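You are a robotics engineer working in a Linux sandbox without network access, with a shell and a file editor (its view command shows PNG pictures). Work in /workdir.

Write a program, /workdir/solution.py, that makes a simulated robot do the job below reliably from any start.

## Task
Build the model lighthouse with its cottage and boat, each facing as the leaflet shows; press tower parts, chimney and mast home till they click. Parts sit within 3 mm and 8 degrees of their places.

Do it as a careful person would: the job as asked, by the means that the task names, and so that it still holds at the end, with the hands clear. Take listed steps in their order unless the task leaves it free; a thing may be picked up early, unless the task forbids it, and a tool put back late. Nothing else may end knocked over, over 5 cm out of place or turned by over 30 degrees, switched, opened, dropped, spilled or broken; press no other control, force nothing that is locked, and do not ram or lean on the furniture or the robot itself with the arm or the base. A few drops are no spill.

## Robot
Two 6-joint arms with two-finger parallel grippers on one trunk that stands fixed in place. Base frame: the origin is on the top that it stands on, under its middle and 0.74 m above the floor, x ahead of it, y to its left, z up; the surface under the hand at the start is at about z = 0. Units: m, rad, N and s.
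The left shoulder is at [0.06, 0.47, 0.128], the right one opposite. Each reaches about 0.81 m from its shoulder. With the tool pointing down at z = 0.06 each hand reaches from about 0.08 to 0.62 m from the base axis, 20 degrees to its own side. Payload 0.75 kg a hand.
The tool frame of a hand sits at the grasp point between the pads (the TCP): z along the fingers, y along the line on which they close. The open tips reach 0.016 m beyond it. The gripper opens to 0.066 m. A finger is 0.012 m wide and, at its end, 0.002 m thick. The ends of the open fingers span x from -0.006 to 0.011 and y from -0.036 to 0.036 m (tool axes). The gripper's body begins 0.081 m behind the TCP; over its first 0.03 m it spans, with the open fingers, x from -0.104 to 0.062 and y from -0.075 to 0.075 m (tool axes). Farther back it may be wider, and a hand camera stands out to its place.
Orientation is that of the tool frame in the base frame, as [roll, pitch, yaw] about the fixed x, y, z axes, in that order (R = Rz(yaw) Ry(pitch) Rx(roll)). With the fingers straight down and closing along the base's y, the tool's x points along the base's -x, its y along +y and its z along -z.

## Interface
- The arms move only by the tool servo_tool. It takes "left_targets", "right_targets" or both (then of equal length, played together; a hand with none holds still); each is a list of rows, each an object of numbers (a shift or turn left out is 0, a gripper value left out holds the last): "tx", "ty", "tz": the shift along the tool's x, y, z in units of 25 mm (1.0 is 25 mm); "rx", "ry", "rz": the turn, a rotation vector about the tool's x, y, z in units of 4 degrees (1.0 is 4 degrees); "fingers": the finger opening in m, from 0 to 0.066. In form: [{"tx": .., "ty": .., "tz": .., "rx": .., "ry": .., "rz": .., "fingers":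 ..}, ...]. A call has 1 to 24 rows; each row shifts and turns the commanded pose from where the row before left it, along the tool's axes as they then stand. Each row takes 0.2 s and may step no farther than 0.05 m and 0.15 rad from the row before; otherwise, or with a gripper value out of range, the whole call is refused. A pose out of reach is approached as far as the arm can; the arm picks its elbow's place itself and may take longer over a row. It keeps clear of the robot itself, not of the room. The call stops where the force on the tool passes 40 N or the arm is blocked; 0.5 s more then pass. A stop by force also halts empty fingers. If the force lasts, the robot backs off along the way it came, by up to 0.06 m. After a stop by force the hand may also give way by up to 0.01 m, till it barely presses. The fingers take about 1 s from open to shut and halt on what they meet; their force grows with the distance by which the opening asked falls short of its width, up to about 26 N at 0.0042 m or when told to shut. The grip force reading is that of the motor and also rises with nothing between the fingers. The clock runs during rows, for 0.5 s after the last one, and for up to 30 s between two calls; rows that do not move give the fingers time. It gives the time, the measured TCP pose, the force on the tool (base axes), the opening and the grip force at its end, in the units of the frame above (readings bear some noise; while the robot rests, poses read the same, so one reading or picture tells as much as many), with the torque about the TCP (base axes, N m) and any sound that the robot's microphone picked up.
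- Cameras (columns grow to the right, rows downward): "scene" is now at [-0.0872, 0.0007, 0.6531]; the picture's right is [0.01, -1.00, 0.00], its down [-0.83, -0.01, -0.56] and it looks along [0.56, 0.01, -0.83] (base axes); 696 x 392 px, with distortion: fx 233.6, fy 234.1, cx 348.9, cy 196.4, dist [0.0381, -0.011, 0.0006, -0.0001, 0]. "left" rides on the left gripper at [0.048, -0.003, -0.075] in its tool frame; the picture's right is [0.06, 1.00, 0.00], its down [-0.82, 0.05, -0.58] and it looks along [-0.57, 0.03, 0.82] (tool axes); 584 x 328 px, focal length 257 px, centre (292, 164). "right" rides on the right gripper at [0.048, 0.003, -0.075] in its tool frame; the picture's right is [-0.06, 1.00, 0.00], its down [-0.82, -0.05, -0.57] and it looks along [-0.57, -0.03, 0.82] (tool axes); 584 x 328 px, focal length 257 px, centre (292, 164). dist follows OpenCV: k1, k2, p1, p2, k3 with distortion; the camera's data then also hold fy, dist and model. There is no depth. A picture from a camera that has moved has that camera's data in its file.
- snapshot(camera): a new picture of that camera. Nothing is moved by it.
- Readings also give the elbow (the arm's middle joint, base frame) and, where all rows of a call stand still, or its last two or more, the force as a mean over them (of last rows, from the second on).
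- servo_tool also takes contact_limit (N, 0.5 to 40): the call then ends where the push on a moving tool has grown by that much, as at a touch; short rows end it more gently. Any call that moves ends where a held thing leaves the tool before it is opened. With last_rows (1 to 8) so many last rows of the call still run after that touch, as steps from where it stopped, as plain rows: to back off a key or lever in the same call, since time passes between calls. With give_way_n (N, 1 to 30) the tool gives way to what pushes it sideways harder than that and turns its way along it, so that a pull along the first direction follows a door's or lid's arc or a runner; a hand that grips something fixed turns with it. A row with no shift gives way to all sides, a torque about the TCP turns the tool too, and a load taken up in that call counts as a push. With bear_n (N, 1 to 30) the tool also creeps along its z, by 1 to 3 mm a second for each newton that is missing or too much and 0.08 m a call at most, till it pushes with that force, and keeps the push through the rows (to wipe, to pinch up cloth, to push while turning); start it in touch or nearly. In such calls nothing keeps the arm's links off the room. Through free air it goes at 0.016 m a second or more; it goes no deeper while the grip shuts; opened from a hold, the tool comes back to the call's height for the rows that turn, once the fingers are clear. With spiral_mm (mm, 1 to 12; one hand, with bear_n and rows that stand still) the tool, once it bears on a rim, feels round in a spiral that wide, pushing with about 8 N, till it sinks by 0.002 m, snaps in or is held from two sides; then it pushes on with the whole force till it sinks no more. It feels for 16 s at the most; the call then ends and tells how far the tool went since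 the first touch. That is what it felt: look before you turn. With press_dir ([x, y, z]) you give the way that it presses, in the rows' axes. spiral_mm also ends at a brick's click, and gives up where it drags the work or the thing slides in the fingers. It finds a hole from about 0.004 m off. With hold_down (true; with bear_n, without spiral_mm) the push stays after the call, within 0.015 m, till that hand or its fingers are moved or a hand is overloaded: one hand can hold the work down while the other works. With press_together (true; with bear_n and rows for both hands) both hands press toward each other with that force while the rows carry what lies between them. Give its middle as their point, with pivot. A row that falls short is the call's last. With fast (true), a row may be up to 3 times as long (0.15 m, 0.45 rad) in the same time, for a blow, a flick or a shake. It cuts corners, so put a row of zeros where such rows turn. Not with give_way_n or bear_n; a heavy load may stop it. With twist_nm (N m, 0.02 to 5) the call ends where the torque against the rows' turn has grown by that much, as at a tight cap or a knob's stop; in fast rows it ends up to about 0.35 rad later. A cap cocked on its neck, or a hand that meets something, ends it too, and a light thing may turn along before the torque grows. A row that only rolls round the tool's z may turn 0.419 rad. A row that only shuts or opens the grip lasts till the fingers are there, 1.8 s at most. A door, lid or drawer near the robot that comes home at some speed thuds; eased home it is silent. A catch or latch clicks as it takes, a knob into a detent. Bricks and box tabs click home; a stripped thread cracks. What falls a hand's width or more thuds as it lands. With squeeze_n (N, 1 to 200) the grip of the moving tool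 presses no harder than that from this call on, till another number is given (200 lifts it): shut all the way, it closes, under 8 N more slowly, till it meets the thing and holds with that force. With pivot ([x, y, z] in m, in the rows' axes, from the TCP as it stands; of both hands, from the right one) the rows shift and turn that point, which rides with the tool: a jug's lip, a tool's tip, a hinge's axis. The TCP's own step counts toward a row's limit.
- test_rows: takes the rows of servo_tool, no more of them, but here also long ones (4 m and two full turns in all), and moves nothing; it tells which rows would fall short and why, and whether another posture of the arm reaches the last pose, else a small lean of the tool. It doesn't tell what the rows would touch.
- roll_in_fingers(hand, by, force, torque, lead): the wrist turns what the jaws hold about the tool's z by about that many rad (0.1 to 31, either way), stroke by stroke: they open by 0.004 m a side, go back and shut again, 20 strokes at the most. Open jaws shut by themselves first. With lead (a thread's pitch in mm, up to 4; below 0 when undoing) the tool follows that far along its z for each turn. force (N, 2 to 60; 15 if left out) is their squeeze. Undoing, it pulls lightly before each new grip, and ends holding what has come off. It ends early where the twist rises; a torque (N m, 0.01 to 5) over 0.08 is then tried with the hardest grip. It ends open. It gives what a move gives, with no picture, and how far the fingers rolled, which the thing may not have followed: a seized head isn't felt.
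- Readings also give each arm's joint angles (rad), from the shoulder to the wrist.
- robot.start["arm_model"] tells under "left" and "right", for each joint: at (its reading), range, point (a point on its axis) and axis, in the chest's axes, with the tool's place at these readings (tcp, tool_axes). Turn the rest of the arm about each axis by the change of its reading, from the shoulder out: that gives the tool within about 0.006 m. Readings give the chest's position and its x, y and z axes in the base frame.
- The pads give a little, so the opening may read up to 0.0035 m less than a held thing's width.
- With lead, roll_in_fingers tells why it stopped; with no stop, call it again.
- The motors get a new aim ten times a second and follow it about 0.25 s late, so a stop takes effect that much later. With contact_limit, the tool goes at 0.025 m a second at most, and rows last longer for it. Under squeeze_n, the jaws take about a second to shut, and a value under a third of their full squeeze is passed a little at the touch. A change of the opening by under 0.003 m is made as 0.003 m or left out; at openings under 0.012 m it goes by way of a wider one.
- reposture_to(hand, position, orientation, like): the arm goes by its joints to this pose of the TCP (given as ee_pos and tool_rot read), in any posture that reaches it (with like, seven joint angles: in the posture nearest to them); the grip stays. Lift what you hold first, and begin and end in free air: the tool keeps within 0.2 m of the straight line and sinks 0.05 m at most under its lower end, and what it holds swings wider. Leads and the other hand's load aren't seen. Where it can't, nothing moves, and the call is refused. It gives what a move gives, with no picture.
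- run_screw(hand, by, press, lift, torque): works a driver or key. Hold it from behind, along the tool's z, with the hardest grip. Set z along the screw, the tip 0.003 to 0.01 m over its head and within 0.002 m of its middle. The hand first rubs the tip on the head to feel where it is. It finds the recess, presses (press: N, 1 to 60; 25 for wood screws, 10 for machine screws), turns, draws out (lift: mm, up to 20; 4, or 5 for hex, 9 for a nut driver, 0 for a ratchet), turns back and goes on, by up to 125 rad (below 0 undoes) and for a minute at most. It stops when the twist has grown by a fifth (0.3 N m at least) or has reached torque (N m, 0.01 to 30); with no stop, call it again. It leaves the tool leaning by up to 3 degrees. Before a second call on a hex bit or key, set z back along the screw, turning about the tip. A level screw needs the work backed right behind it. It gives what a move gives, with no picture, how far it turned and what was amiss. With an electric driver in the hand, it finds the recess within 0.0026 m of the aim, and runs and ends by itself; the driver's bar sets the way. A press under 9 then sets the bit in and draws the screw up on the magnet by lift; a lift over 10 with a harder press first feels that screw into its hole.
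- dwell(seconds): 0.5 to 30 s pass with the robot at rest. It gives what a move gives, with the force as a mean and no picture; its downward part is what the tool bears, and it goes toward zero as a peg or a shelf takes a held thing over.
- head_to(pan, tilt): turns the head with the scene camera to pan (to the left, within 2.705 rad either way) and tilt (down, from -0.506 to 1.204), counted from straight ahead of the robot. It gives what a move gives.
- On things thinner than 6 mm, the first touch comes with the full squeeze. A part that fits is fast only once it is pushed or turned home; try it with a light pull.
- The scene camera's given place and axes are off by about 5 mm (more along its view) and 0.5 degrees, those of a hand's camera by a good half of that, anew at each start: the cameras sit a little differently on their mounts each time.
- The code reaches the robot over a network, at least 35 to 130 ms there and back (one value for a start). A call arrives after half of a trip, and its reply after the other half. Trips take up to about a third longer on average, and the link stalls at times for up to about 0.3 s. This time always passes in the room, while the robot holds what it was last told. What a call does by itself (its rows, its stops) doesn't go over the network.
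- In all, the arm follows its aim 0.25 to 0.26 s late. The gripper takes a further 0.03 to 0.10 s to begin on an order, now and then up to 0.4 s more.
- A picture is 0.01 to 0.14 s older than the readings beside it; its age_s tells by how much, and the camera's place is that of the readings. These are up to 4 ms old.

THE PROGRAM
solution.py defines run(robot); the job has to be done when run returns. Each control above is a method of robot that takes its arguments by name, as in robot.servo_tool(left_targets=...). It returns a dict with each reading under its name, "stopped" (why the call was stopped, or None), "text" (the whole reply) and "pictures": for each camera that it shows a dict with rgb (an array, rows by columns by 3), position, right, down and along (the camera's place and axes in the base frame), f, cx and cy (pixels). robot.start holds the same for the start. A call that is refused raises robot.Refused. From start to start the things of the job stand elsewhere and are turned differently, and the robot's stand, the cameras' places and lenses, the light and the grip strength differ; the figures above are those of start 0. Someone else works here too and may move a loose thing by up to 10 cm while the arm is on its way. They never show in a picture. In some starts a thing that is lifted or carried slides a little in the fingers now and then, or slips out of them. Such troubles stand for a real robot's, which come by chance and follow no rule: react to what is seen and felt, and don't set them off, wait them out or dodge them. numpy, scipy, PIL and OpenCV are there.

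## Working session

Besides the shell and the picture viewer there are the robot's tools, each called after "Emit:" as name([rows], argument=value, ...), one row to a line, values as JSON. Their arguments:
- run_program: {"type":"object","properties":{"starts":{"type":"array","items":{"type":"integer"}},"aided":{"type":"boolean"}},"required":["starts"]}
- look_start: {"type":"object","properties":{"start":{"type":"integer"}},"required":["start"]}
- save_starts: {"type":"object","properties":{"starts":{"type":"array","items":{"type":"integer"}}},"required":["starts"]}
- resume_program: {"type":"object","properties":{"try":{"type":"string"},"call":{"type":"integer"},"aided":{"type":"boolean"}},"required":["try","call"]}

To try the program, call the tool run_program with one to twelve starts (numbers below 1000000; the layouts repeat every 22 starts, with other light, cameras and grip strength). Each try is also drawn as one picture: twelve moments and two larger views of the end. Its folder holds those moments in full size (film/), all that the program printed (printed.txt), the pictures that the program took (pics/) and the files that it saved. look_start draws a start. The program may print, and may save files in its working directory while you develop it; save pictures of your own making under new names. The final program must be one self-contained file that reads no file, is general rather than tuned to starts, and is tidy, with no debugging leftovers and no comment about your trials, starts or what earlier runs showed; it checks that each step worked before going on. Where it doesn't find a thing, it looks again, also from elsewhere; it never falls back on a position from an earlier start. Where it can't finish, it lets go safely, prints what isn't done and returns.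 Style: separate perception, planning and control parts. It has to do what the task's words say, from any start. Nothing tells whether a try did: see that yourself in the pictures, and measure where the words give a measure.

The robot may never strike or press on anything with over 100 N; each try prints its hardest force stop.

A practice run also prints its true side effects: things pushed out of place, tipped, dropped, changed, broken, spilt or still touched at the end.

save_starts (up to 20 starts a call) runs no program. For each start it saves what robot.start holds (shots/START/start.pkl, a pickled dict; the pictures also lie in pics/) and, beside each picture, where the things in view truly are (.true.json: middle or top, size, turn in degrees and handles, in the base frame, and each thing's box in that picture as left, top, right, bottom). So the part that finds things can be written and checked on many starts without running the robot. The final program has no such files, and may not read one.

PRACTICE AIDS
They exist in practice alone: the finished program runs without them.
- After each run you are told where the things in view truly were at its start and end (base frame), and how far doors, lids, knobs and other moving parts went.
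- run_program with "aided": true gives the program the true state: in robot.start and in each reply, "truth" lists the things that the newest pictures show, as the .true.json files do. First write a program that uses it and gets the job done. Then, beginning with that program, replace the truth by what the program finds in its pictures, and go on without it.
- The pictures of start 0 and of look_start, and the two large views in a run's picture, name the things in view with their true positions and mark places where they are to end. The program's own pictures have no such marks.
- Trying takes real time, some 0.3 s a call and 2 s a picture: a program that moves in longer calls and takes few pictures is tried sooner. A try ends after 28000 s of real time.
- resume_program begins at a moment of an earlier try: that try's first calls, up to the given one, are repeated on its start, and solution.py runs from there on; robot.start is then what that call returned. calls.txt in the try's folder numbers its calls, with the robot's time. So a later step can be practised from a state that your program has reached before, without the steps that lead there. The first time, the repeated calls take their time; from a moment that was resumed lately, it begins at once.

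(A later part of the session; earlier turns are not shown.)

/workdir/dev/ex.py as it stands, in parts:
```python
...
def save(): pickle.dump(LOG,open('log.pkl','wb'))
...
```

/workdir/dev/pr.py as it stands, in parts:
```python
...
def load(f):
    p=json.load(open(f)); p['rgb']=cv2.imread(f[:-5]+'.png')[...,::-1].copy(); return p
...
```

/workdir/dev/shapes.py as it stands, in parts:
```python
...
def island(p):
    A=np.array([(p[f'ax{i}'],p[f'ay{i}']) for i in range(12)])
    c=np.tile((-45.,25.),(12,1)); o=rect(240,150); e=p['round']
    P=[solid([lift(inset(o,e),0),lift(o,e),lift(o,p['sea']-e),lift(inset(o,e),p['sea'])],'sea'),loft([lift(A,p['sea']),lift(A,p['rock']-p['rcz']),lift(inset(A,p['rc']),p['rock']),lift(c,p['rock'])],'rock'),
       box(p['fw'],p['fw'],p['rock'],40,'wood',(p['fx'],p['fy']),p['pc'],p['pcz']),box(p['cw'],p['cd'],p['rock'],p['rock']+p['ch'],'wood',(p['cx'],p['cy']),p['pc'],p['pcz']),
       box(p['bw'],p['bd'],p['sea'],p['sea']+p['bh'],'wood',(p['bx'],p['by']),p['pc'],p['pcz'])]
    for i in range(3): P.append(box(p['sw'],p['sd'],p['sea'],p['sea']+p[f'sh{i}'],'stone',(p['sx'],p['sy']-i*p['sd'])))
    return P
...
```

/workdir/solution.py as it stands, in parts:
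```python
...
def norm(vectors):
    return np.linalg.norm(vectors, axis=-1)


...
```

View /tmp/h211.jpg

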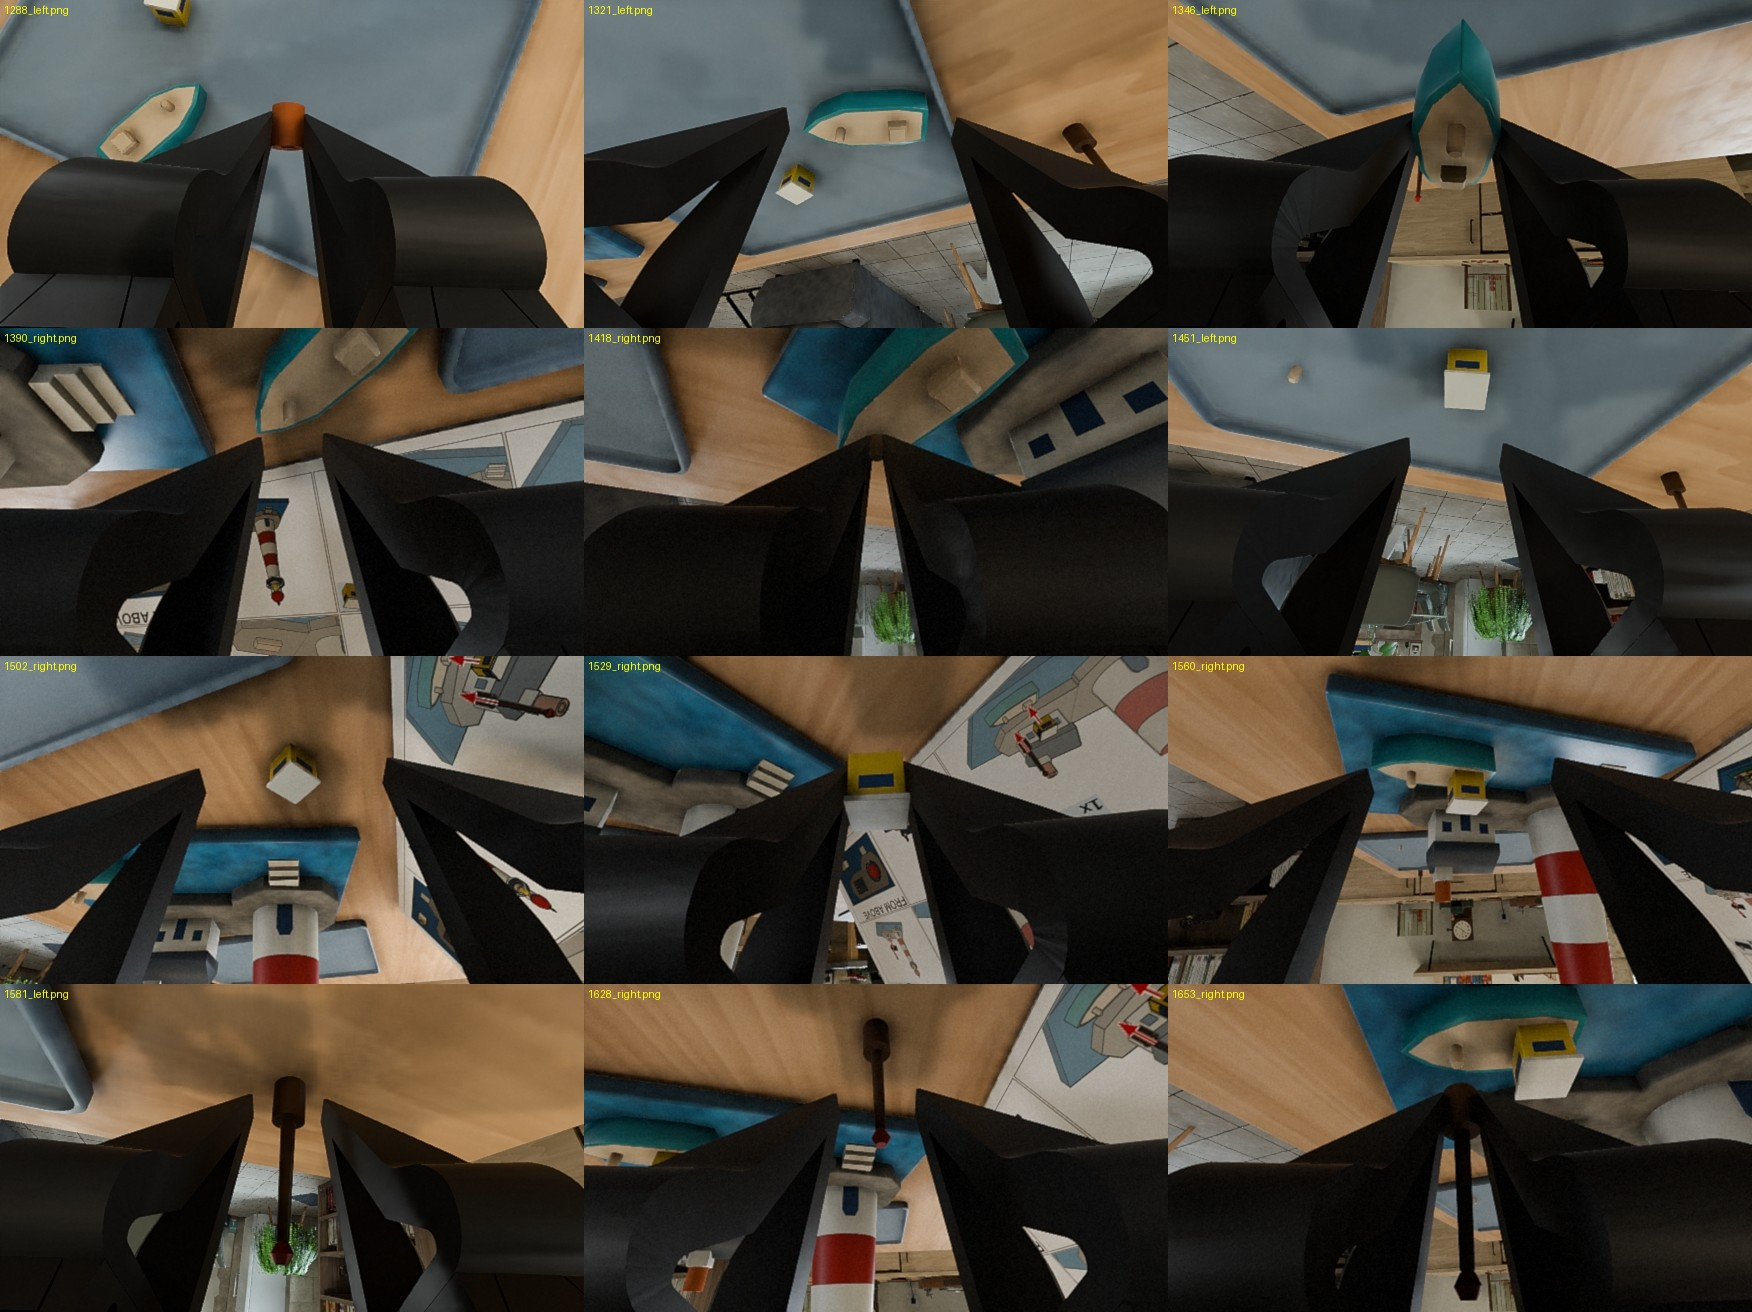

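```bash
cd /workdir && grep -l "truly" runs/063_start*/* 2>/dev/null | head -3; python3 - <<'E'
import numpy as np
# island(x,y,yaw), cottage, roof, boat, wheelhouse, foot (x,y,yaw), dome, chimney, mast (x,y)
D={
210:[(.52,-.01,90),(.485,.016,90),(.485,.017,90),(.563,.054,89),(.563,.035,-91),(.502,-.076,90),(.502,-.076),(.485,.034),(.563,.067)],
211:[(.503,.001,-18),(.538,.026,-18),(.537,.026,-17),(.55,-.06,-18),(.532,-.054,72),(.446,.038,-18),(.446,.039),None,(.562,-.064)],
212:[(.523,-.015,94),(.488,.008,94),(.488,.008,94),(.562,.052,94),(.563,.033,4),(.51,-.082,95),(.51,-.082),(.487,.025),(.561,.065)],
213:[(.57,-.06,90),(.536,-.035,90),(.535,-.035,90),(.613,.004,91),(.613,-.015,-179),(.552,-.126,91),(.552,-.126),(.535,-.018),(.613,.017)],
214:[(.495,-.056,96),(.458,-.034,97),(.458,-.033,97),(.53,.013,96),(.532,-.006,96),(.484,-.124,97),(.484,-.124),(.456,-.017),(.529,.026)],
215:[(.44,-.046,-93),(.473,-.074,-93),(.473,-.074,-93),(.393,-.107,-93),(.394,-.089,177),(.462,.018,-93),(.462,.018),(.472,-.091),(.393,-.12)],
216:[(.507,.038,159),(.47,.017,158),(.47,.017,158),(.463,.102,159),(.481,.095,-111),(.562,-.002,159),(.562,-.002),(.454,.024),(.451,.106)],
217:[(.521,-.017,82),(.491,.013,82),(.491,.014,82),(.573,.04,81),(.57,.022,171),(.494,-.08,82),(.494,-.08),(.493,.031),(.575,.053)],
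218:[(.526,-.002,12),(.543,.037,12),(.543,.037,12),(.597,-.031,12),(.578,-.035,-168),(.457,.001,12),(.457,.001),(.56,.04),(.61,-.028)],
219:[(.494,.003,94),(.459,.027,93),(.459,.027,93),(.533,.07,94),(.534,.051,4),(.48,-.064,94),(.48,-.064),(.458,.044),(.532,.082)],
220:[(.52,-.01,90),(.485,.016,90),(.485,.017,90),(.562,.054,90),(.562,.036,-90),(.502,-.076,89),(.502,-.076),(.485,.034),(.562,.067)],
221:[(.511,-.028,94),(.475,-.005,94),(.474,-.005,94),(.549,.039,94),(.55,.02,94),(.498,-.095,95),(.498,-.095),(.473,.012),(.548,.052)]}
names='cottage roof boat wheelhouse foot dome chimney mast'.split()
for k,n in enumerate(names):
    P=[];A=[]
    for s,v in D.items():
        if v[k+1] is None: continue
        a=np.radians(v[0][2]);R=np.array([[np.cos(a),np.sin(a)],[-np.sin(a),np.cos(a)]])
        P.append(1000*R@(np.array(v[k+1][:2])-v[0][:2]))
        if len(v[k+1])==3:
            m=90 if n=='wheelhouse' else 360
            A.append(abs((v[k+1][2]-v[0][2]+m/2)%m-m/2))
    P=np.array(P);print(n,P.mean(0).round(1),'max dev mm',np.linalg.norm(P-P.mean(0),axis=1).max().round(1),'max turn',max(A) if A else '-')
E
sed -n 285,335p solution.py | cut -c1-150; cmp solution.py runs/063_start218/solution.py && echo same
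```

```text
runs/063_start210/solution.py
runs/063_start211/solution.py
runs/063_start212/solution.py
cottage [25.8 34.1] max dev mm 1.8 max turn 1.0
roof [26.  34.3] max dev mm 1.7 max turn 1.0
boat [ 64.  -43.1] max dev mm 1.5 max turn 1.0
wheelhouse [ 45.1 -43. ] max dev mm 1.3 max turn 1.0
foot [-66.   17.9] max dev mm 1.1 max turn 1.0
dome [-66.  18.] max dev mm 1.1 max turn -
chimney [43.1 34.2] max dev mm 2.5 max turn -
mast [ 76.9 -43. ] max dev mm 1.3 max turn -
    pieces += [prism(rectangle(23, 7.3, (-66, -36.3 - 7.3 * step)), SEA_TOP, 26 - 4 * step, "stone") for step in range(3)]
    return Kind("island", Mesh(pieces), [block(240, 150, 0, SEA_TOP), block(94, 100, 0, ROCK_TOP, (-67, 16), 22),
                                         block(130, 74, 0, ROCK_TOP, (15, 31), 15), block(23, 22, 0, 25, (-66, -43)),
                                         block(22, 22, 0, 40, TOWER_AT), block(36, 18, 0, 38, COTTAGE_AT),
                                         block(26, 11, 0, 23, BOAT_AT)])


def ring_kind(name, material, below, above, peg, on, seat, height=34, door=False):
    pieces = [lathe([(0, 0), (below, 0), (above, height), (0, height)], material, count=40),
              round_peg(peg, height, height + 10)]
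    if door:
        pieces.append(pane(-6.2, 6.2, 2, 25, -below - 0.1, y_high=-below + 1.4))
    grips = [(azimuth, below + above, (0, 0, height * 0.55), 13) for azimuth in (range(0, 360, 15) if door else [0])]
    return Kind(name, Mesh(pieces), [drum(below, 0, height / 2), drum((below + above) / 2, 0, height),
                                     drum(peg, 0, height + 10)], not door, on, seat, 10, True, tuple(grips),
                facings=72 if door else 1, top=(0, height + 10))


def tower_kinds():
    gallery = [lathe([(0, 0), (17.1, 0), (27, 9), (27, 20.7), (23.8, 20.7), (23.8, 14), (0, 14)], "black", count=40),
               lathe([(12, 14), (12, 20.5), (11, 22), (4, 22), (4, 14), (0, 14)], ["wood"] * 3 + ["black"] * 2)]
    beacon = [lathe([(0, 0), (2.7, 0), (3.65, 1.5), (3.65, 7.5), (7.45, 7.5), (7.45, 20.1), (4.9, 24.1), (0, 25.8)], "yellow", count=24)]
    glass = [lathe([(12, 0), (15.6, 0), (15.6, 38), (12, 38), (12, 0)], "glass", count=40)]
    dome = [lathe([(0, 0), (11, 0), (11, 6.4), (18.5, 6.4), (19, 14), (18, 16), (15, 21), (10.5, 26), (2.4, 29.6),
                   (2.4, 35), (3.8, 35.5), (1.8, 40), (0, 40)], ["red"] * 9 + ["brass"] * 3)]
    return [
        ring_kind("foot", "white", 29, 26.6, 13.4, "island", (*TOWER_AT, ROCK_TOP), 38, door=True),
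        ring_kind("wide red ring", "red", 26.2, 24, 12.1, "foot", (0, 0, 38)),
        ring_kind("wide white ring", "white", 24.1, 21.8, 10.3, "wide red ring", (0, 0, 34)),
        ring_kind("narrow red ring", "red", 21.1, 18.9, 9.2, "wide white ring", (0, 0, 34)),
        ring_kind("narrow white ring", "white", 19.1, 17.2, 7.4, "narrow red ring", (0, 0, 34)),
        Kind("gallery", Mesh(gallery), [drum(17, 0, 22), drum(22, 4, 21), drum(27, 9, 21)], True, "narrow white ring", (0, 0, 34),
             10, True, ((0, 54, (0, 0, 15), 8),), top=(13, 22)),
        Kind("beacon", Mesh(beacon), [drum(3, 0, 8), drum(7.5, 8, 26)], True, "gallery", (0, 0, 14.2), 6.2, False,
             ((0, 15, (0, 0, 17.5), 4),), rise=7.8, stand="holder"),
        Kind("glass", Mesh(glass, clear=True), [drum(15.6, 0, 38)], True, "gallery", (0, 0, 14), 8, True, ((0, 31, (0, 0, 25), 12),),
             rise=27, reversible=True, top=(26.5, 38), slippery=True),
        Kind("dome", Mesh(dome), [drum(11, 0, 26), drum(19, 6.4, 18), drum(4, 0, 40)], True, "glass", (0, 0, 31.6), 6.4, True,
             ((0, 38, (0, 0, 11.5), 7),), top=(14, 27.5), slippery=True)]


def cottage_kinds():
    walls = [prism(rectangle(52, 34), 0, 27.5, "white"), square_peg(32, 16, 27.5, 35), pane(-4.4, 4.4, 0.3, 17.7, -17.1),
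             pane(12, 20, 10.5, 19.2, -17.1), pane(-20, -12, 10.5, 19.2, -17.1)]
    gables = [np.array([(x, -20, 0), (x, 20, 0), (x, 20, 8.5), (x, 0, 22.7), (x, -20, 8.5)]) for x in (-28, 28)]
    stack = np.array([(10, -7, 17.7), (24, -7, 17.7), (24, 0, 22.7), (24, 7, 17.7), (10, 7, 17.7), (10, 0, 22.7)])
    roof = [closed(gables, "slate"), closed([stack, level(stack[:, :2], 28.6)], "white"), round_peg(3, 28.6, 38, (17, 0), 16)]
    chimney = [lathe([(3.5, 8), (3.5, 0), (6.3, 0), (6.3, 16), (3.5, 16), (3.5, 8)], ["black"] + ["clay"] * 3 + ["black"], count=24)]
    return [
        Kind("cottage", Mesh(walls), [block(52, 34, 0, 27.5), block(32, 16, 0, 35)], False, "island", (*COTTAGE_AT, ROCK_TOP),
             8, False, tuple((azimuth, 52 if azimuth % 180 else 34, (0, 0, 17), 11) for azimuth in (0, 90, 180, 270)), facings=2),
same
```

View /workdir/runs/063_start218/film.png

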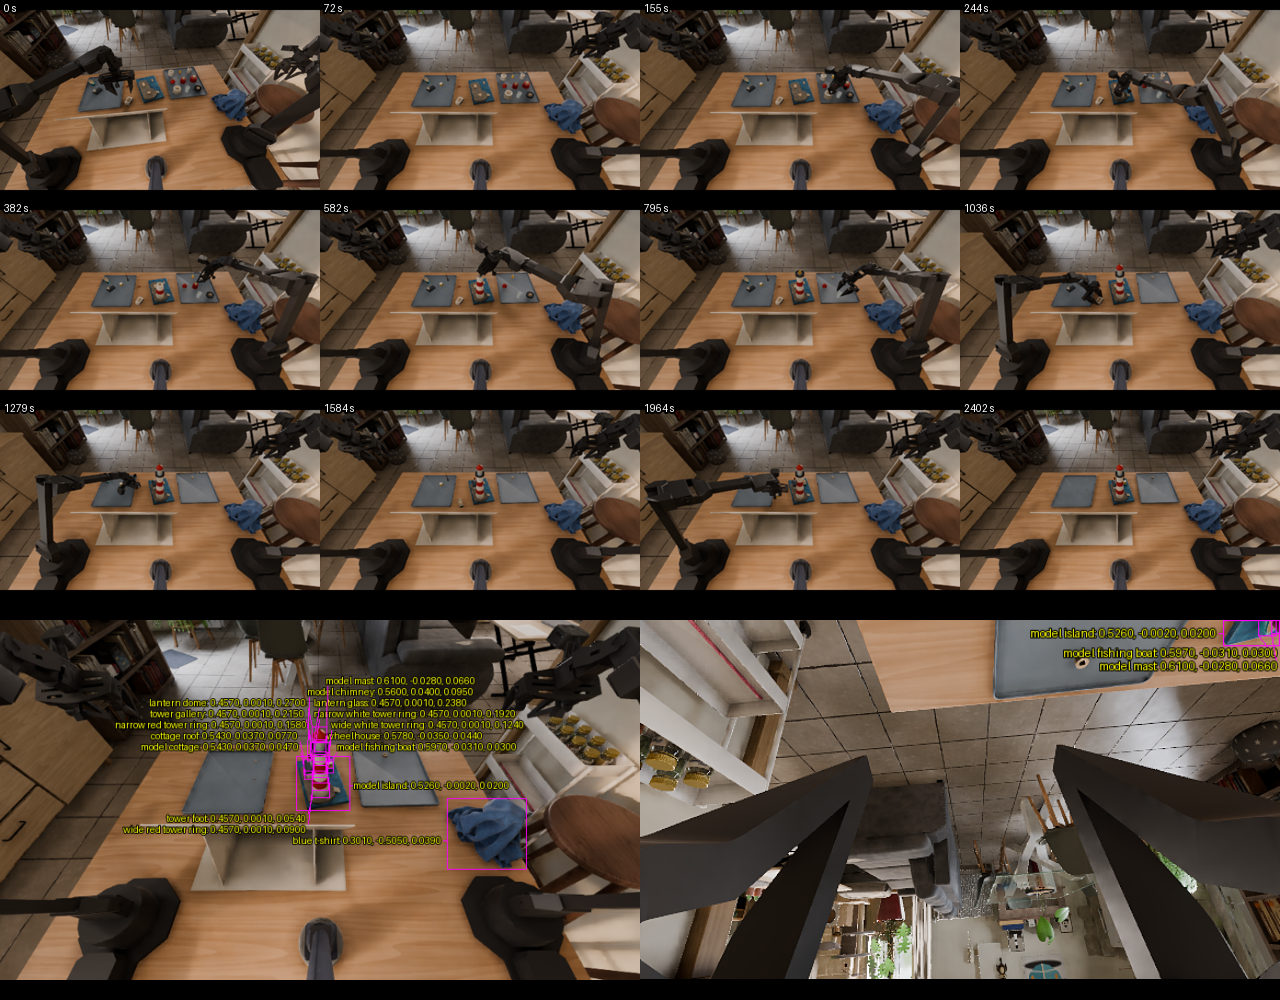

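```bash
cd /workdir && python3 - <<'E'
import os,json,numpy as np
from PIL import Image, ImageDraw
T={210:(.502,-.076),211:(.446,.039),212:(.51,-.082),213:(.552,-.126),214:(.484,-.124),215:(.462,.018),216:(.562,-.002),217:(.494,-.08),218:(.457,.001),219:(.48,-.064),220:(.502,-.076),221:(.498,-.095)}
out=Image.new('RGB',(6*240,2*300))
for i,(s,xy) in enumerate(T.items()):
    d=f'runs/063_start{s}/pics'
    fs=sorted([f for f in os.listdir(d) if f.endswith('scene.png')],key=lambda f:int(f.split('_')[0]))
    f=fs[-1]
    js=[g for g in fs if os.path.exists(f'{d}/{g[:-4]}.json')]
    c=json.load(open(f'{d}/{js[-1][:-4]}.json'))
    if i==0: print(c)
    try:
        p=np.array([*xy,.238])-c['position']; z=p@c['along']; F=c.get('f',c.get('fx'))
        u=c['cx']+F*(p@c['right'])/z; v=c['cy']+F*(p@c['down'])/z
    except Exception as e:
        print(e); break
    im=Image.open(f'{d}/{f}').convert('RGB').crop((int(u-16),int(v-20),int(u+16),int(v+20))).resize((240,300),Image.BICUBIC)
    ImageDraw.Draw(im).text((4,4),f'{s} {f}',fill=(255,255,0)); out.paste(im,((i%6)*240,(i//6)*300))
out.save('/tmp/lan.jpg',quality=92)
E
grep -n "^import\|^from" solution.py; grep -n -i "start [0-9]\|trial\|debug\|earlier run\|truth\|todo" solution.py; grep -n "print(" solution.py; grep -n "^# " solution.py | head -40
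```

```text
{'position': [-0.0823, 0.0001, 0.6592], 'right': [0.0017, -1.0, 0.0], 'down': [-0.7838, -0.0013, -0.621], 'along': [0.621, 0.0011, -0.7838], 'f': 286.8, 'cx': 348.9, 'cy': 196.4, 'fy': 287.3, 'dist': [0.0381, -0.011, 0.0006, -0.0001, 0], 'model': 'radial', 'age_s': 0.024}
10:from collections import Counter, defaultdict
11:from contextlib import suppress
12:from dataclasses import dataclass, field, replace
13:from functools import lru_cache
15:import cv2
16:import numpy as np
17:from scipy.sparse.csgraph import dijkstra
18:from scipy.spatial import ConvexHull
19:from scipy.spatial.transform import Rotation
834:    trials = []
839:                trials.append(slide(view, pose, outline, prior, int(min(3.5 * doubt + 2, 70))))
840:    trials.sort(key=lambda trial: -trial[0])
841:    fits = [refine(view, [(mesh, pose)] + list(bodies[1:]), expected, prior) for _, pose in trials[:3] + [(0, expected)]]
1409:def footprint(kind, pose):
1420:    own = footprint(kind, pose)
1421:    others = [footprint(thing.kind, thing.placed()) for thing in world.present()
2849:            print(f"Trying again: {trouble}")
2960:            print(f"The {handler.thing.name} is still in the {handler.arm.side} hand.")
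2967:            print(f"Not done: {unheard} of the joints gave no click.")
2969:            print("Not done: " + ", ".join(kind.name for kind in self.pending()) + ".")
2971:            print("The model is built.")
2986:        print(f"Giving up: {reason}.")
34:# ======================================================================================
35:# Geometry: frames
36:# ======================================================================================
106:# ======================================================================================
107:# Geometry: shapes (millimetres)
108:# ======================================================================================
437:# ======================================================================================
438:# Geometry: arms
439:# ======================================================================================
506:# ======================================================================================
507:# Perception: pictures
508:# ======================================================================================
845:# ======================================================================================
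846:# Perception: the joint estimate of arms, cameras and things
847:# ======================================================================================
1006:# ======================================================================================
1007:# Perception: the world
1008:# ======================================================================================
1265:# ======================================================================================
1266:# Perception: finding things whose place isn't known
1267:# ======================================================================================
1525:# ======================================================================================
1526:# Planning: what is in the way
1527:# ======================================================================================
1532:# Balls that fill the links of an arm: x, y, z and radius
1622:# ======================================================================================
1623:# Planning: paths
1624:# ======================================================================================
1671:# ======================================================================================
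1672:# Planning: viewpoints
1673:# ======================================================================================
1701:# ======================================================================================
1702:# Planning: grasps and regrasps
1703:# ======================================================================================
2032:# ======================================================================================
2033:# Control: one arm
2034:# ======================================================================================
2202:# ======================================================================================
2203:# Control: looking around
2204:# ======================================================================================
```

View /tmp/lan.jpg

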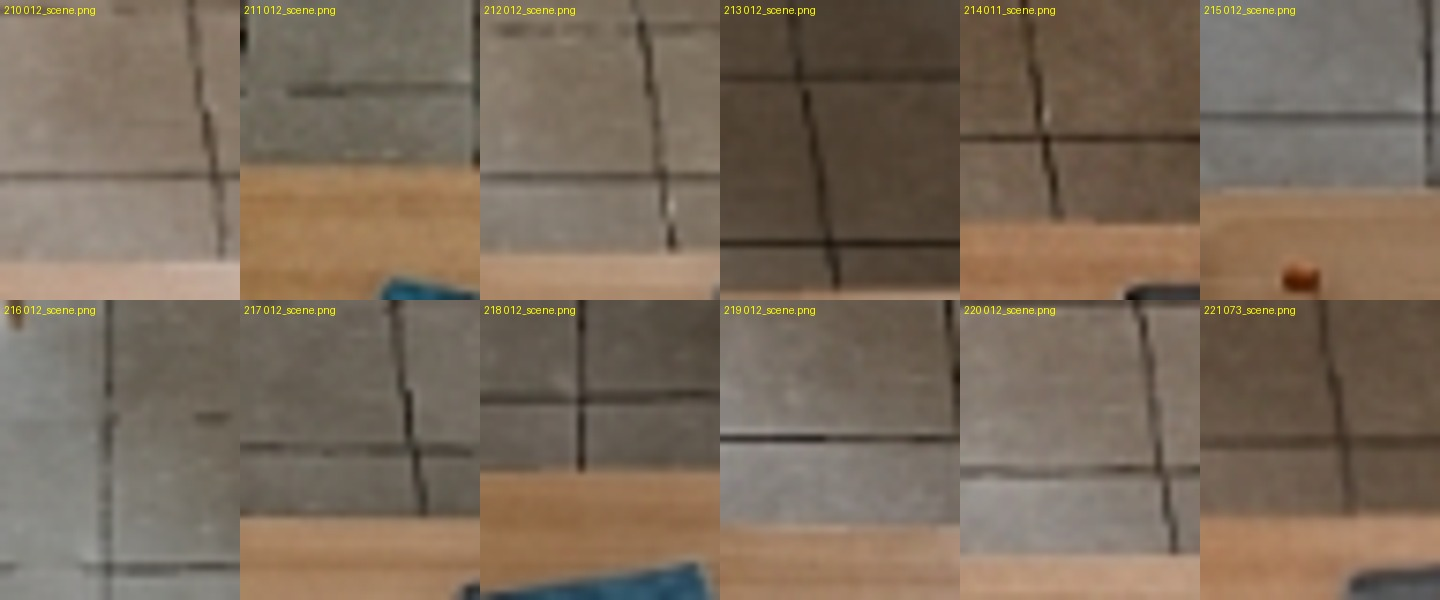

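```bash
cd /workdir && python3 - <<'E'
import os,json,numpy as np
from PIL import Image, ImageDraw
T={210:(.502,-.076),211:(.446,.039),212:(.51,-.082),213:(.552,-.126),214:(.484,-.124),215:(.462,.018),216:(.562,-.002),217:(.494,-.08),218:(.457,.001),219:(.48,-.064),220:(.502,-.076),221:(.498,-.095)}
out=Image.new('RGB',(6*240,2*300))
for i,(s,xy) in enumerate(T.items()):
    d=f'runs/063_start{s}/pics'
    fs=sorted([f for f in os.listdir(d) if f.endswith('scene.png')],key=lambda f:int(f.split('_')[0]))
    js=[g for g in fs if os.path.exists(f'{d}/{g[:-4]}.json')]
    c=json.load(open(f'{d}/{js[-1][:-4]}.json'))
    p=np.array([*xy,.238])-c['position']; z=p@c['along']; F=c['f']
    u=c['cx']+F*(p@c['right'])/z; v=c['cy']+F*(p@c['down'])/z
    fd=f'runs/063_start{s}/film'; f=sorted(os.listdir(fd))[-1]
    im=Image.open(f'{fd}/{f}').convert('RGB'); k=im.width/696
    im=im.crop((int(k*(u-20)),int(k*(v-25)),int(k*(u+20)),int(k*(v+25)))).resize((240,300),Image.BICUBIC)
    ImageDraw.Draw(im).text((4,4),f'{s} {f}',fill=(255,255,0)); out.paste(im,((i%6)*240,(i//6)*300))
out.save('/tmp/lan2.jpg',quality=92)
E
```

```text
(no output)
```

View /tmp/lan2.jpg

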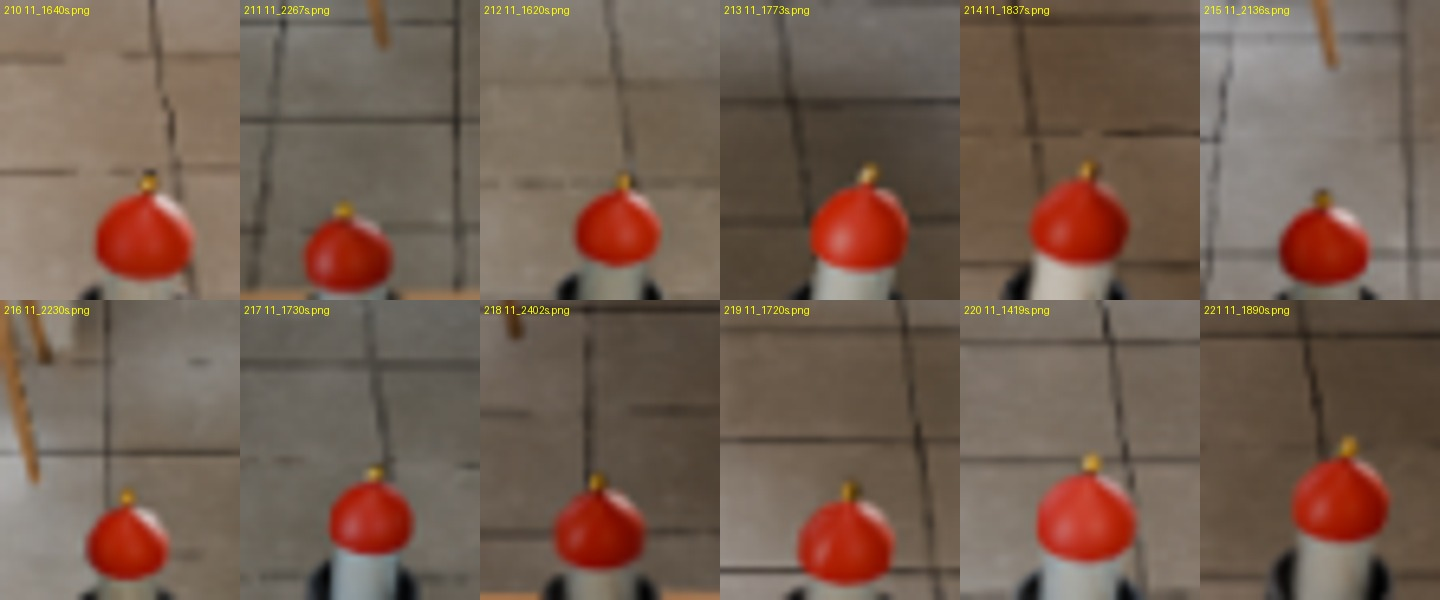

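```bash
cd /workdir && python3 - <<'E'
import os,json,numpy as np,cv2
from PIL import Image, ImageDraw
T={210:(.502,-.076),211:(.446,.039),212:(.51,-.082),213:(.552,-.126),214:(.484,-.124),215:(.462,.018),216:(.562,-.002),217:(.494,-.08),218:(.457,.001),219:(.48,-.064),220:(.502,-.076),221:(.498,-.095)}
out=Image.new('RGB',(6*260,2*260))
for i,(s,xy) in enumerate(T.items()):
    d=f'runs/063_start{s}/pics'; best=None
    for f in sorted([f for f in os.listdir(d) if f.endswith('.png') and 'scene' not in f],key=lambda f:int(f.split('_')[0])):
        if not os.path.exists(f'{d}/{f[:-4]}.json'): continue
        c=json.load(open(f'{d}/{f[:-4]}.json'))
        p=np.array([*xy,.235])-c['position']; z=p@c['along']
        if not .04<z<.22: continue
        u=int(c['cx']+c['f']*(p@c['right'])/z); v=int(c['cy']+c['f']*(p@c['down'])/z)
        if not(80<u<500 and 20<v<300): continue
        im=Image.open(f'{d}/{f}').convert('RGB').crop((u-85,v-85,u+85,v+85))
        h=cv2.cvtColor(np.array(im)[45:125,45:125],cv2.COLOR_RGB2HSV)
        n=((h[...,0]>20)&(h[...,0]<34)&(h[...,1]>150)&(h[...,2]>60)).sum()
        if n>250: best=(f,im)
    if best:
        im=best[1].resize((260,260),Image.BICUBIC); ImageDraw.Draw(im).text((4,4),f'{s} {best[0]}',fill=(0,255,255)); out.paste(im,((i%6)*260,(i//6)*260))
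out.save('/tmp/lan3.jpg',quality=92)
E
```

```text
(no output)
```

View /tmp/lan3.jpg

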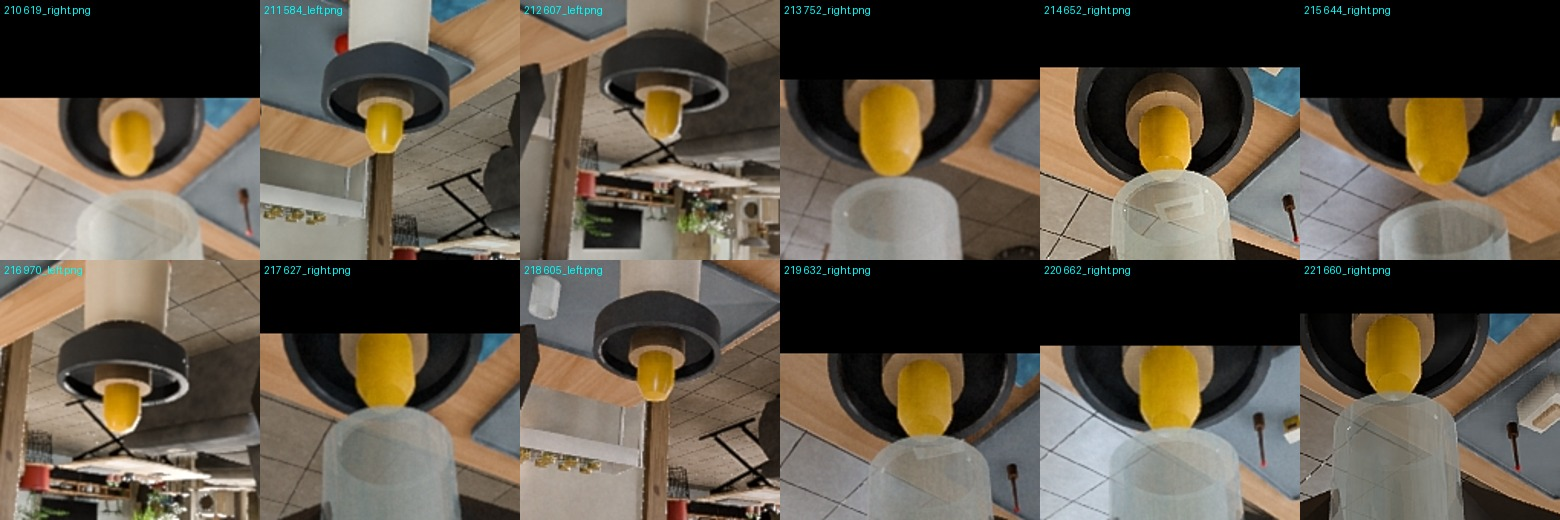

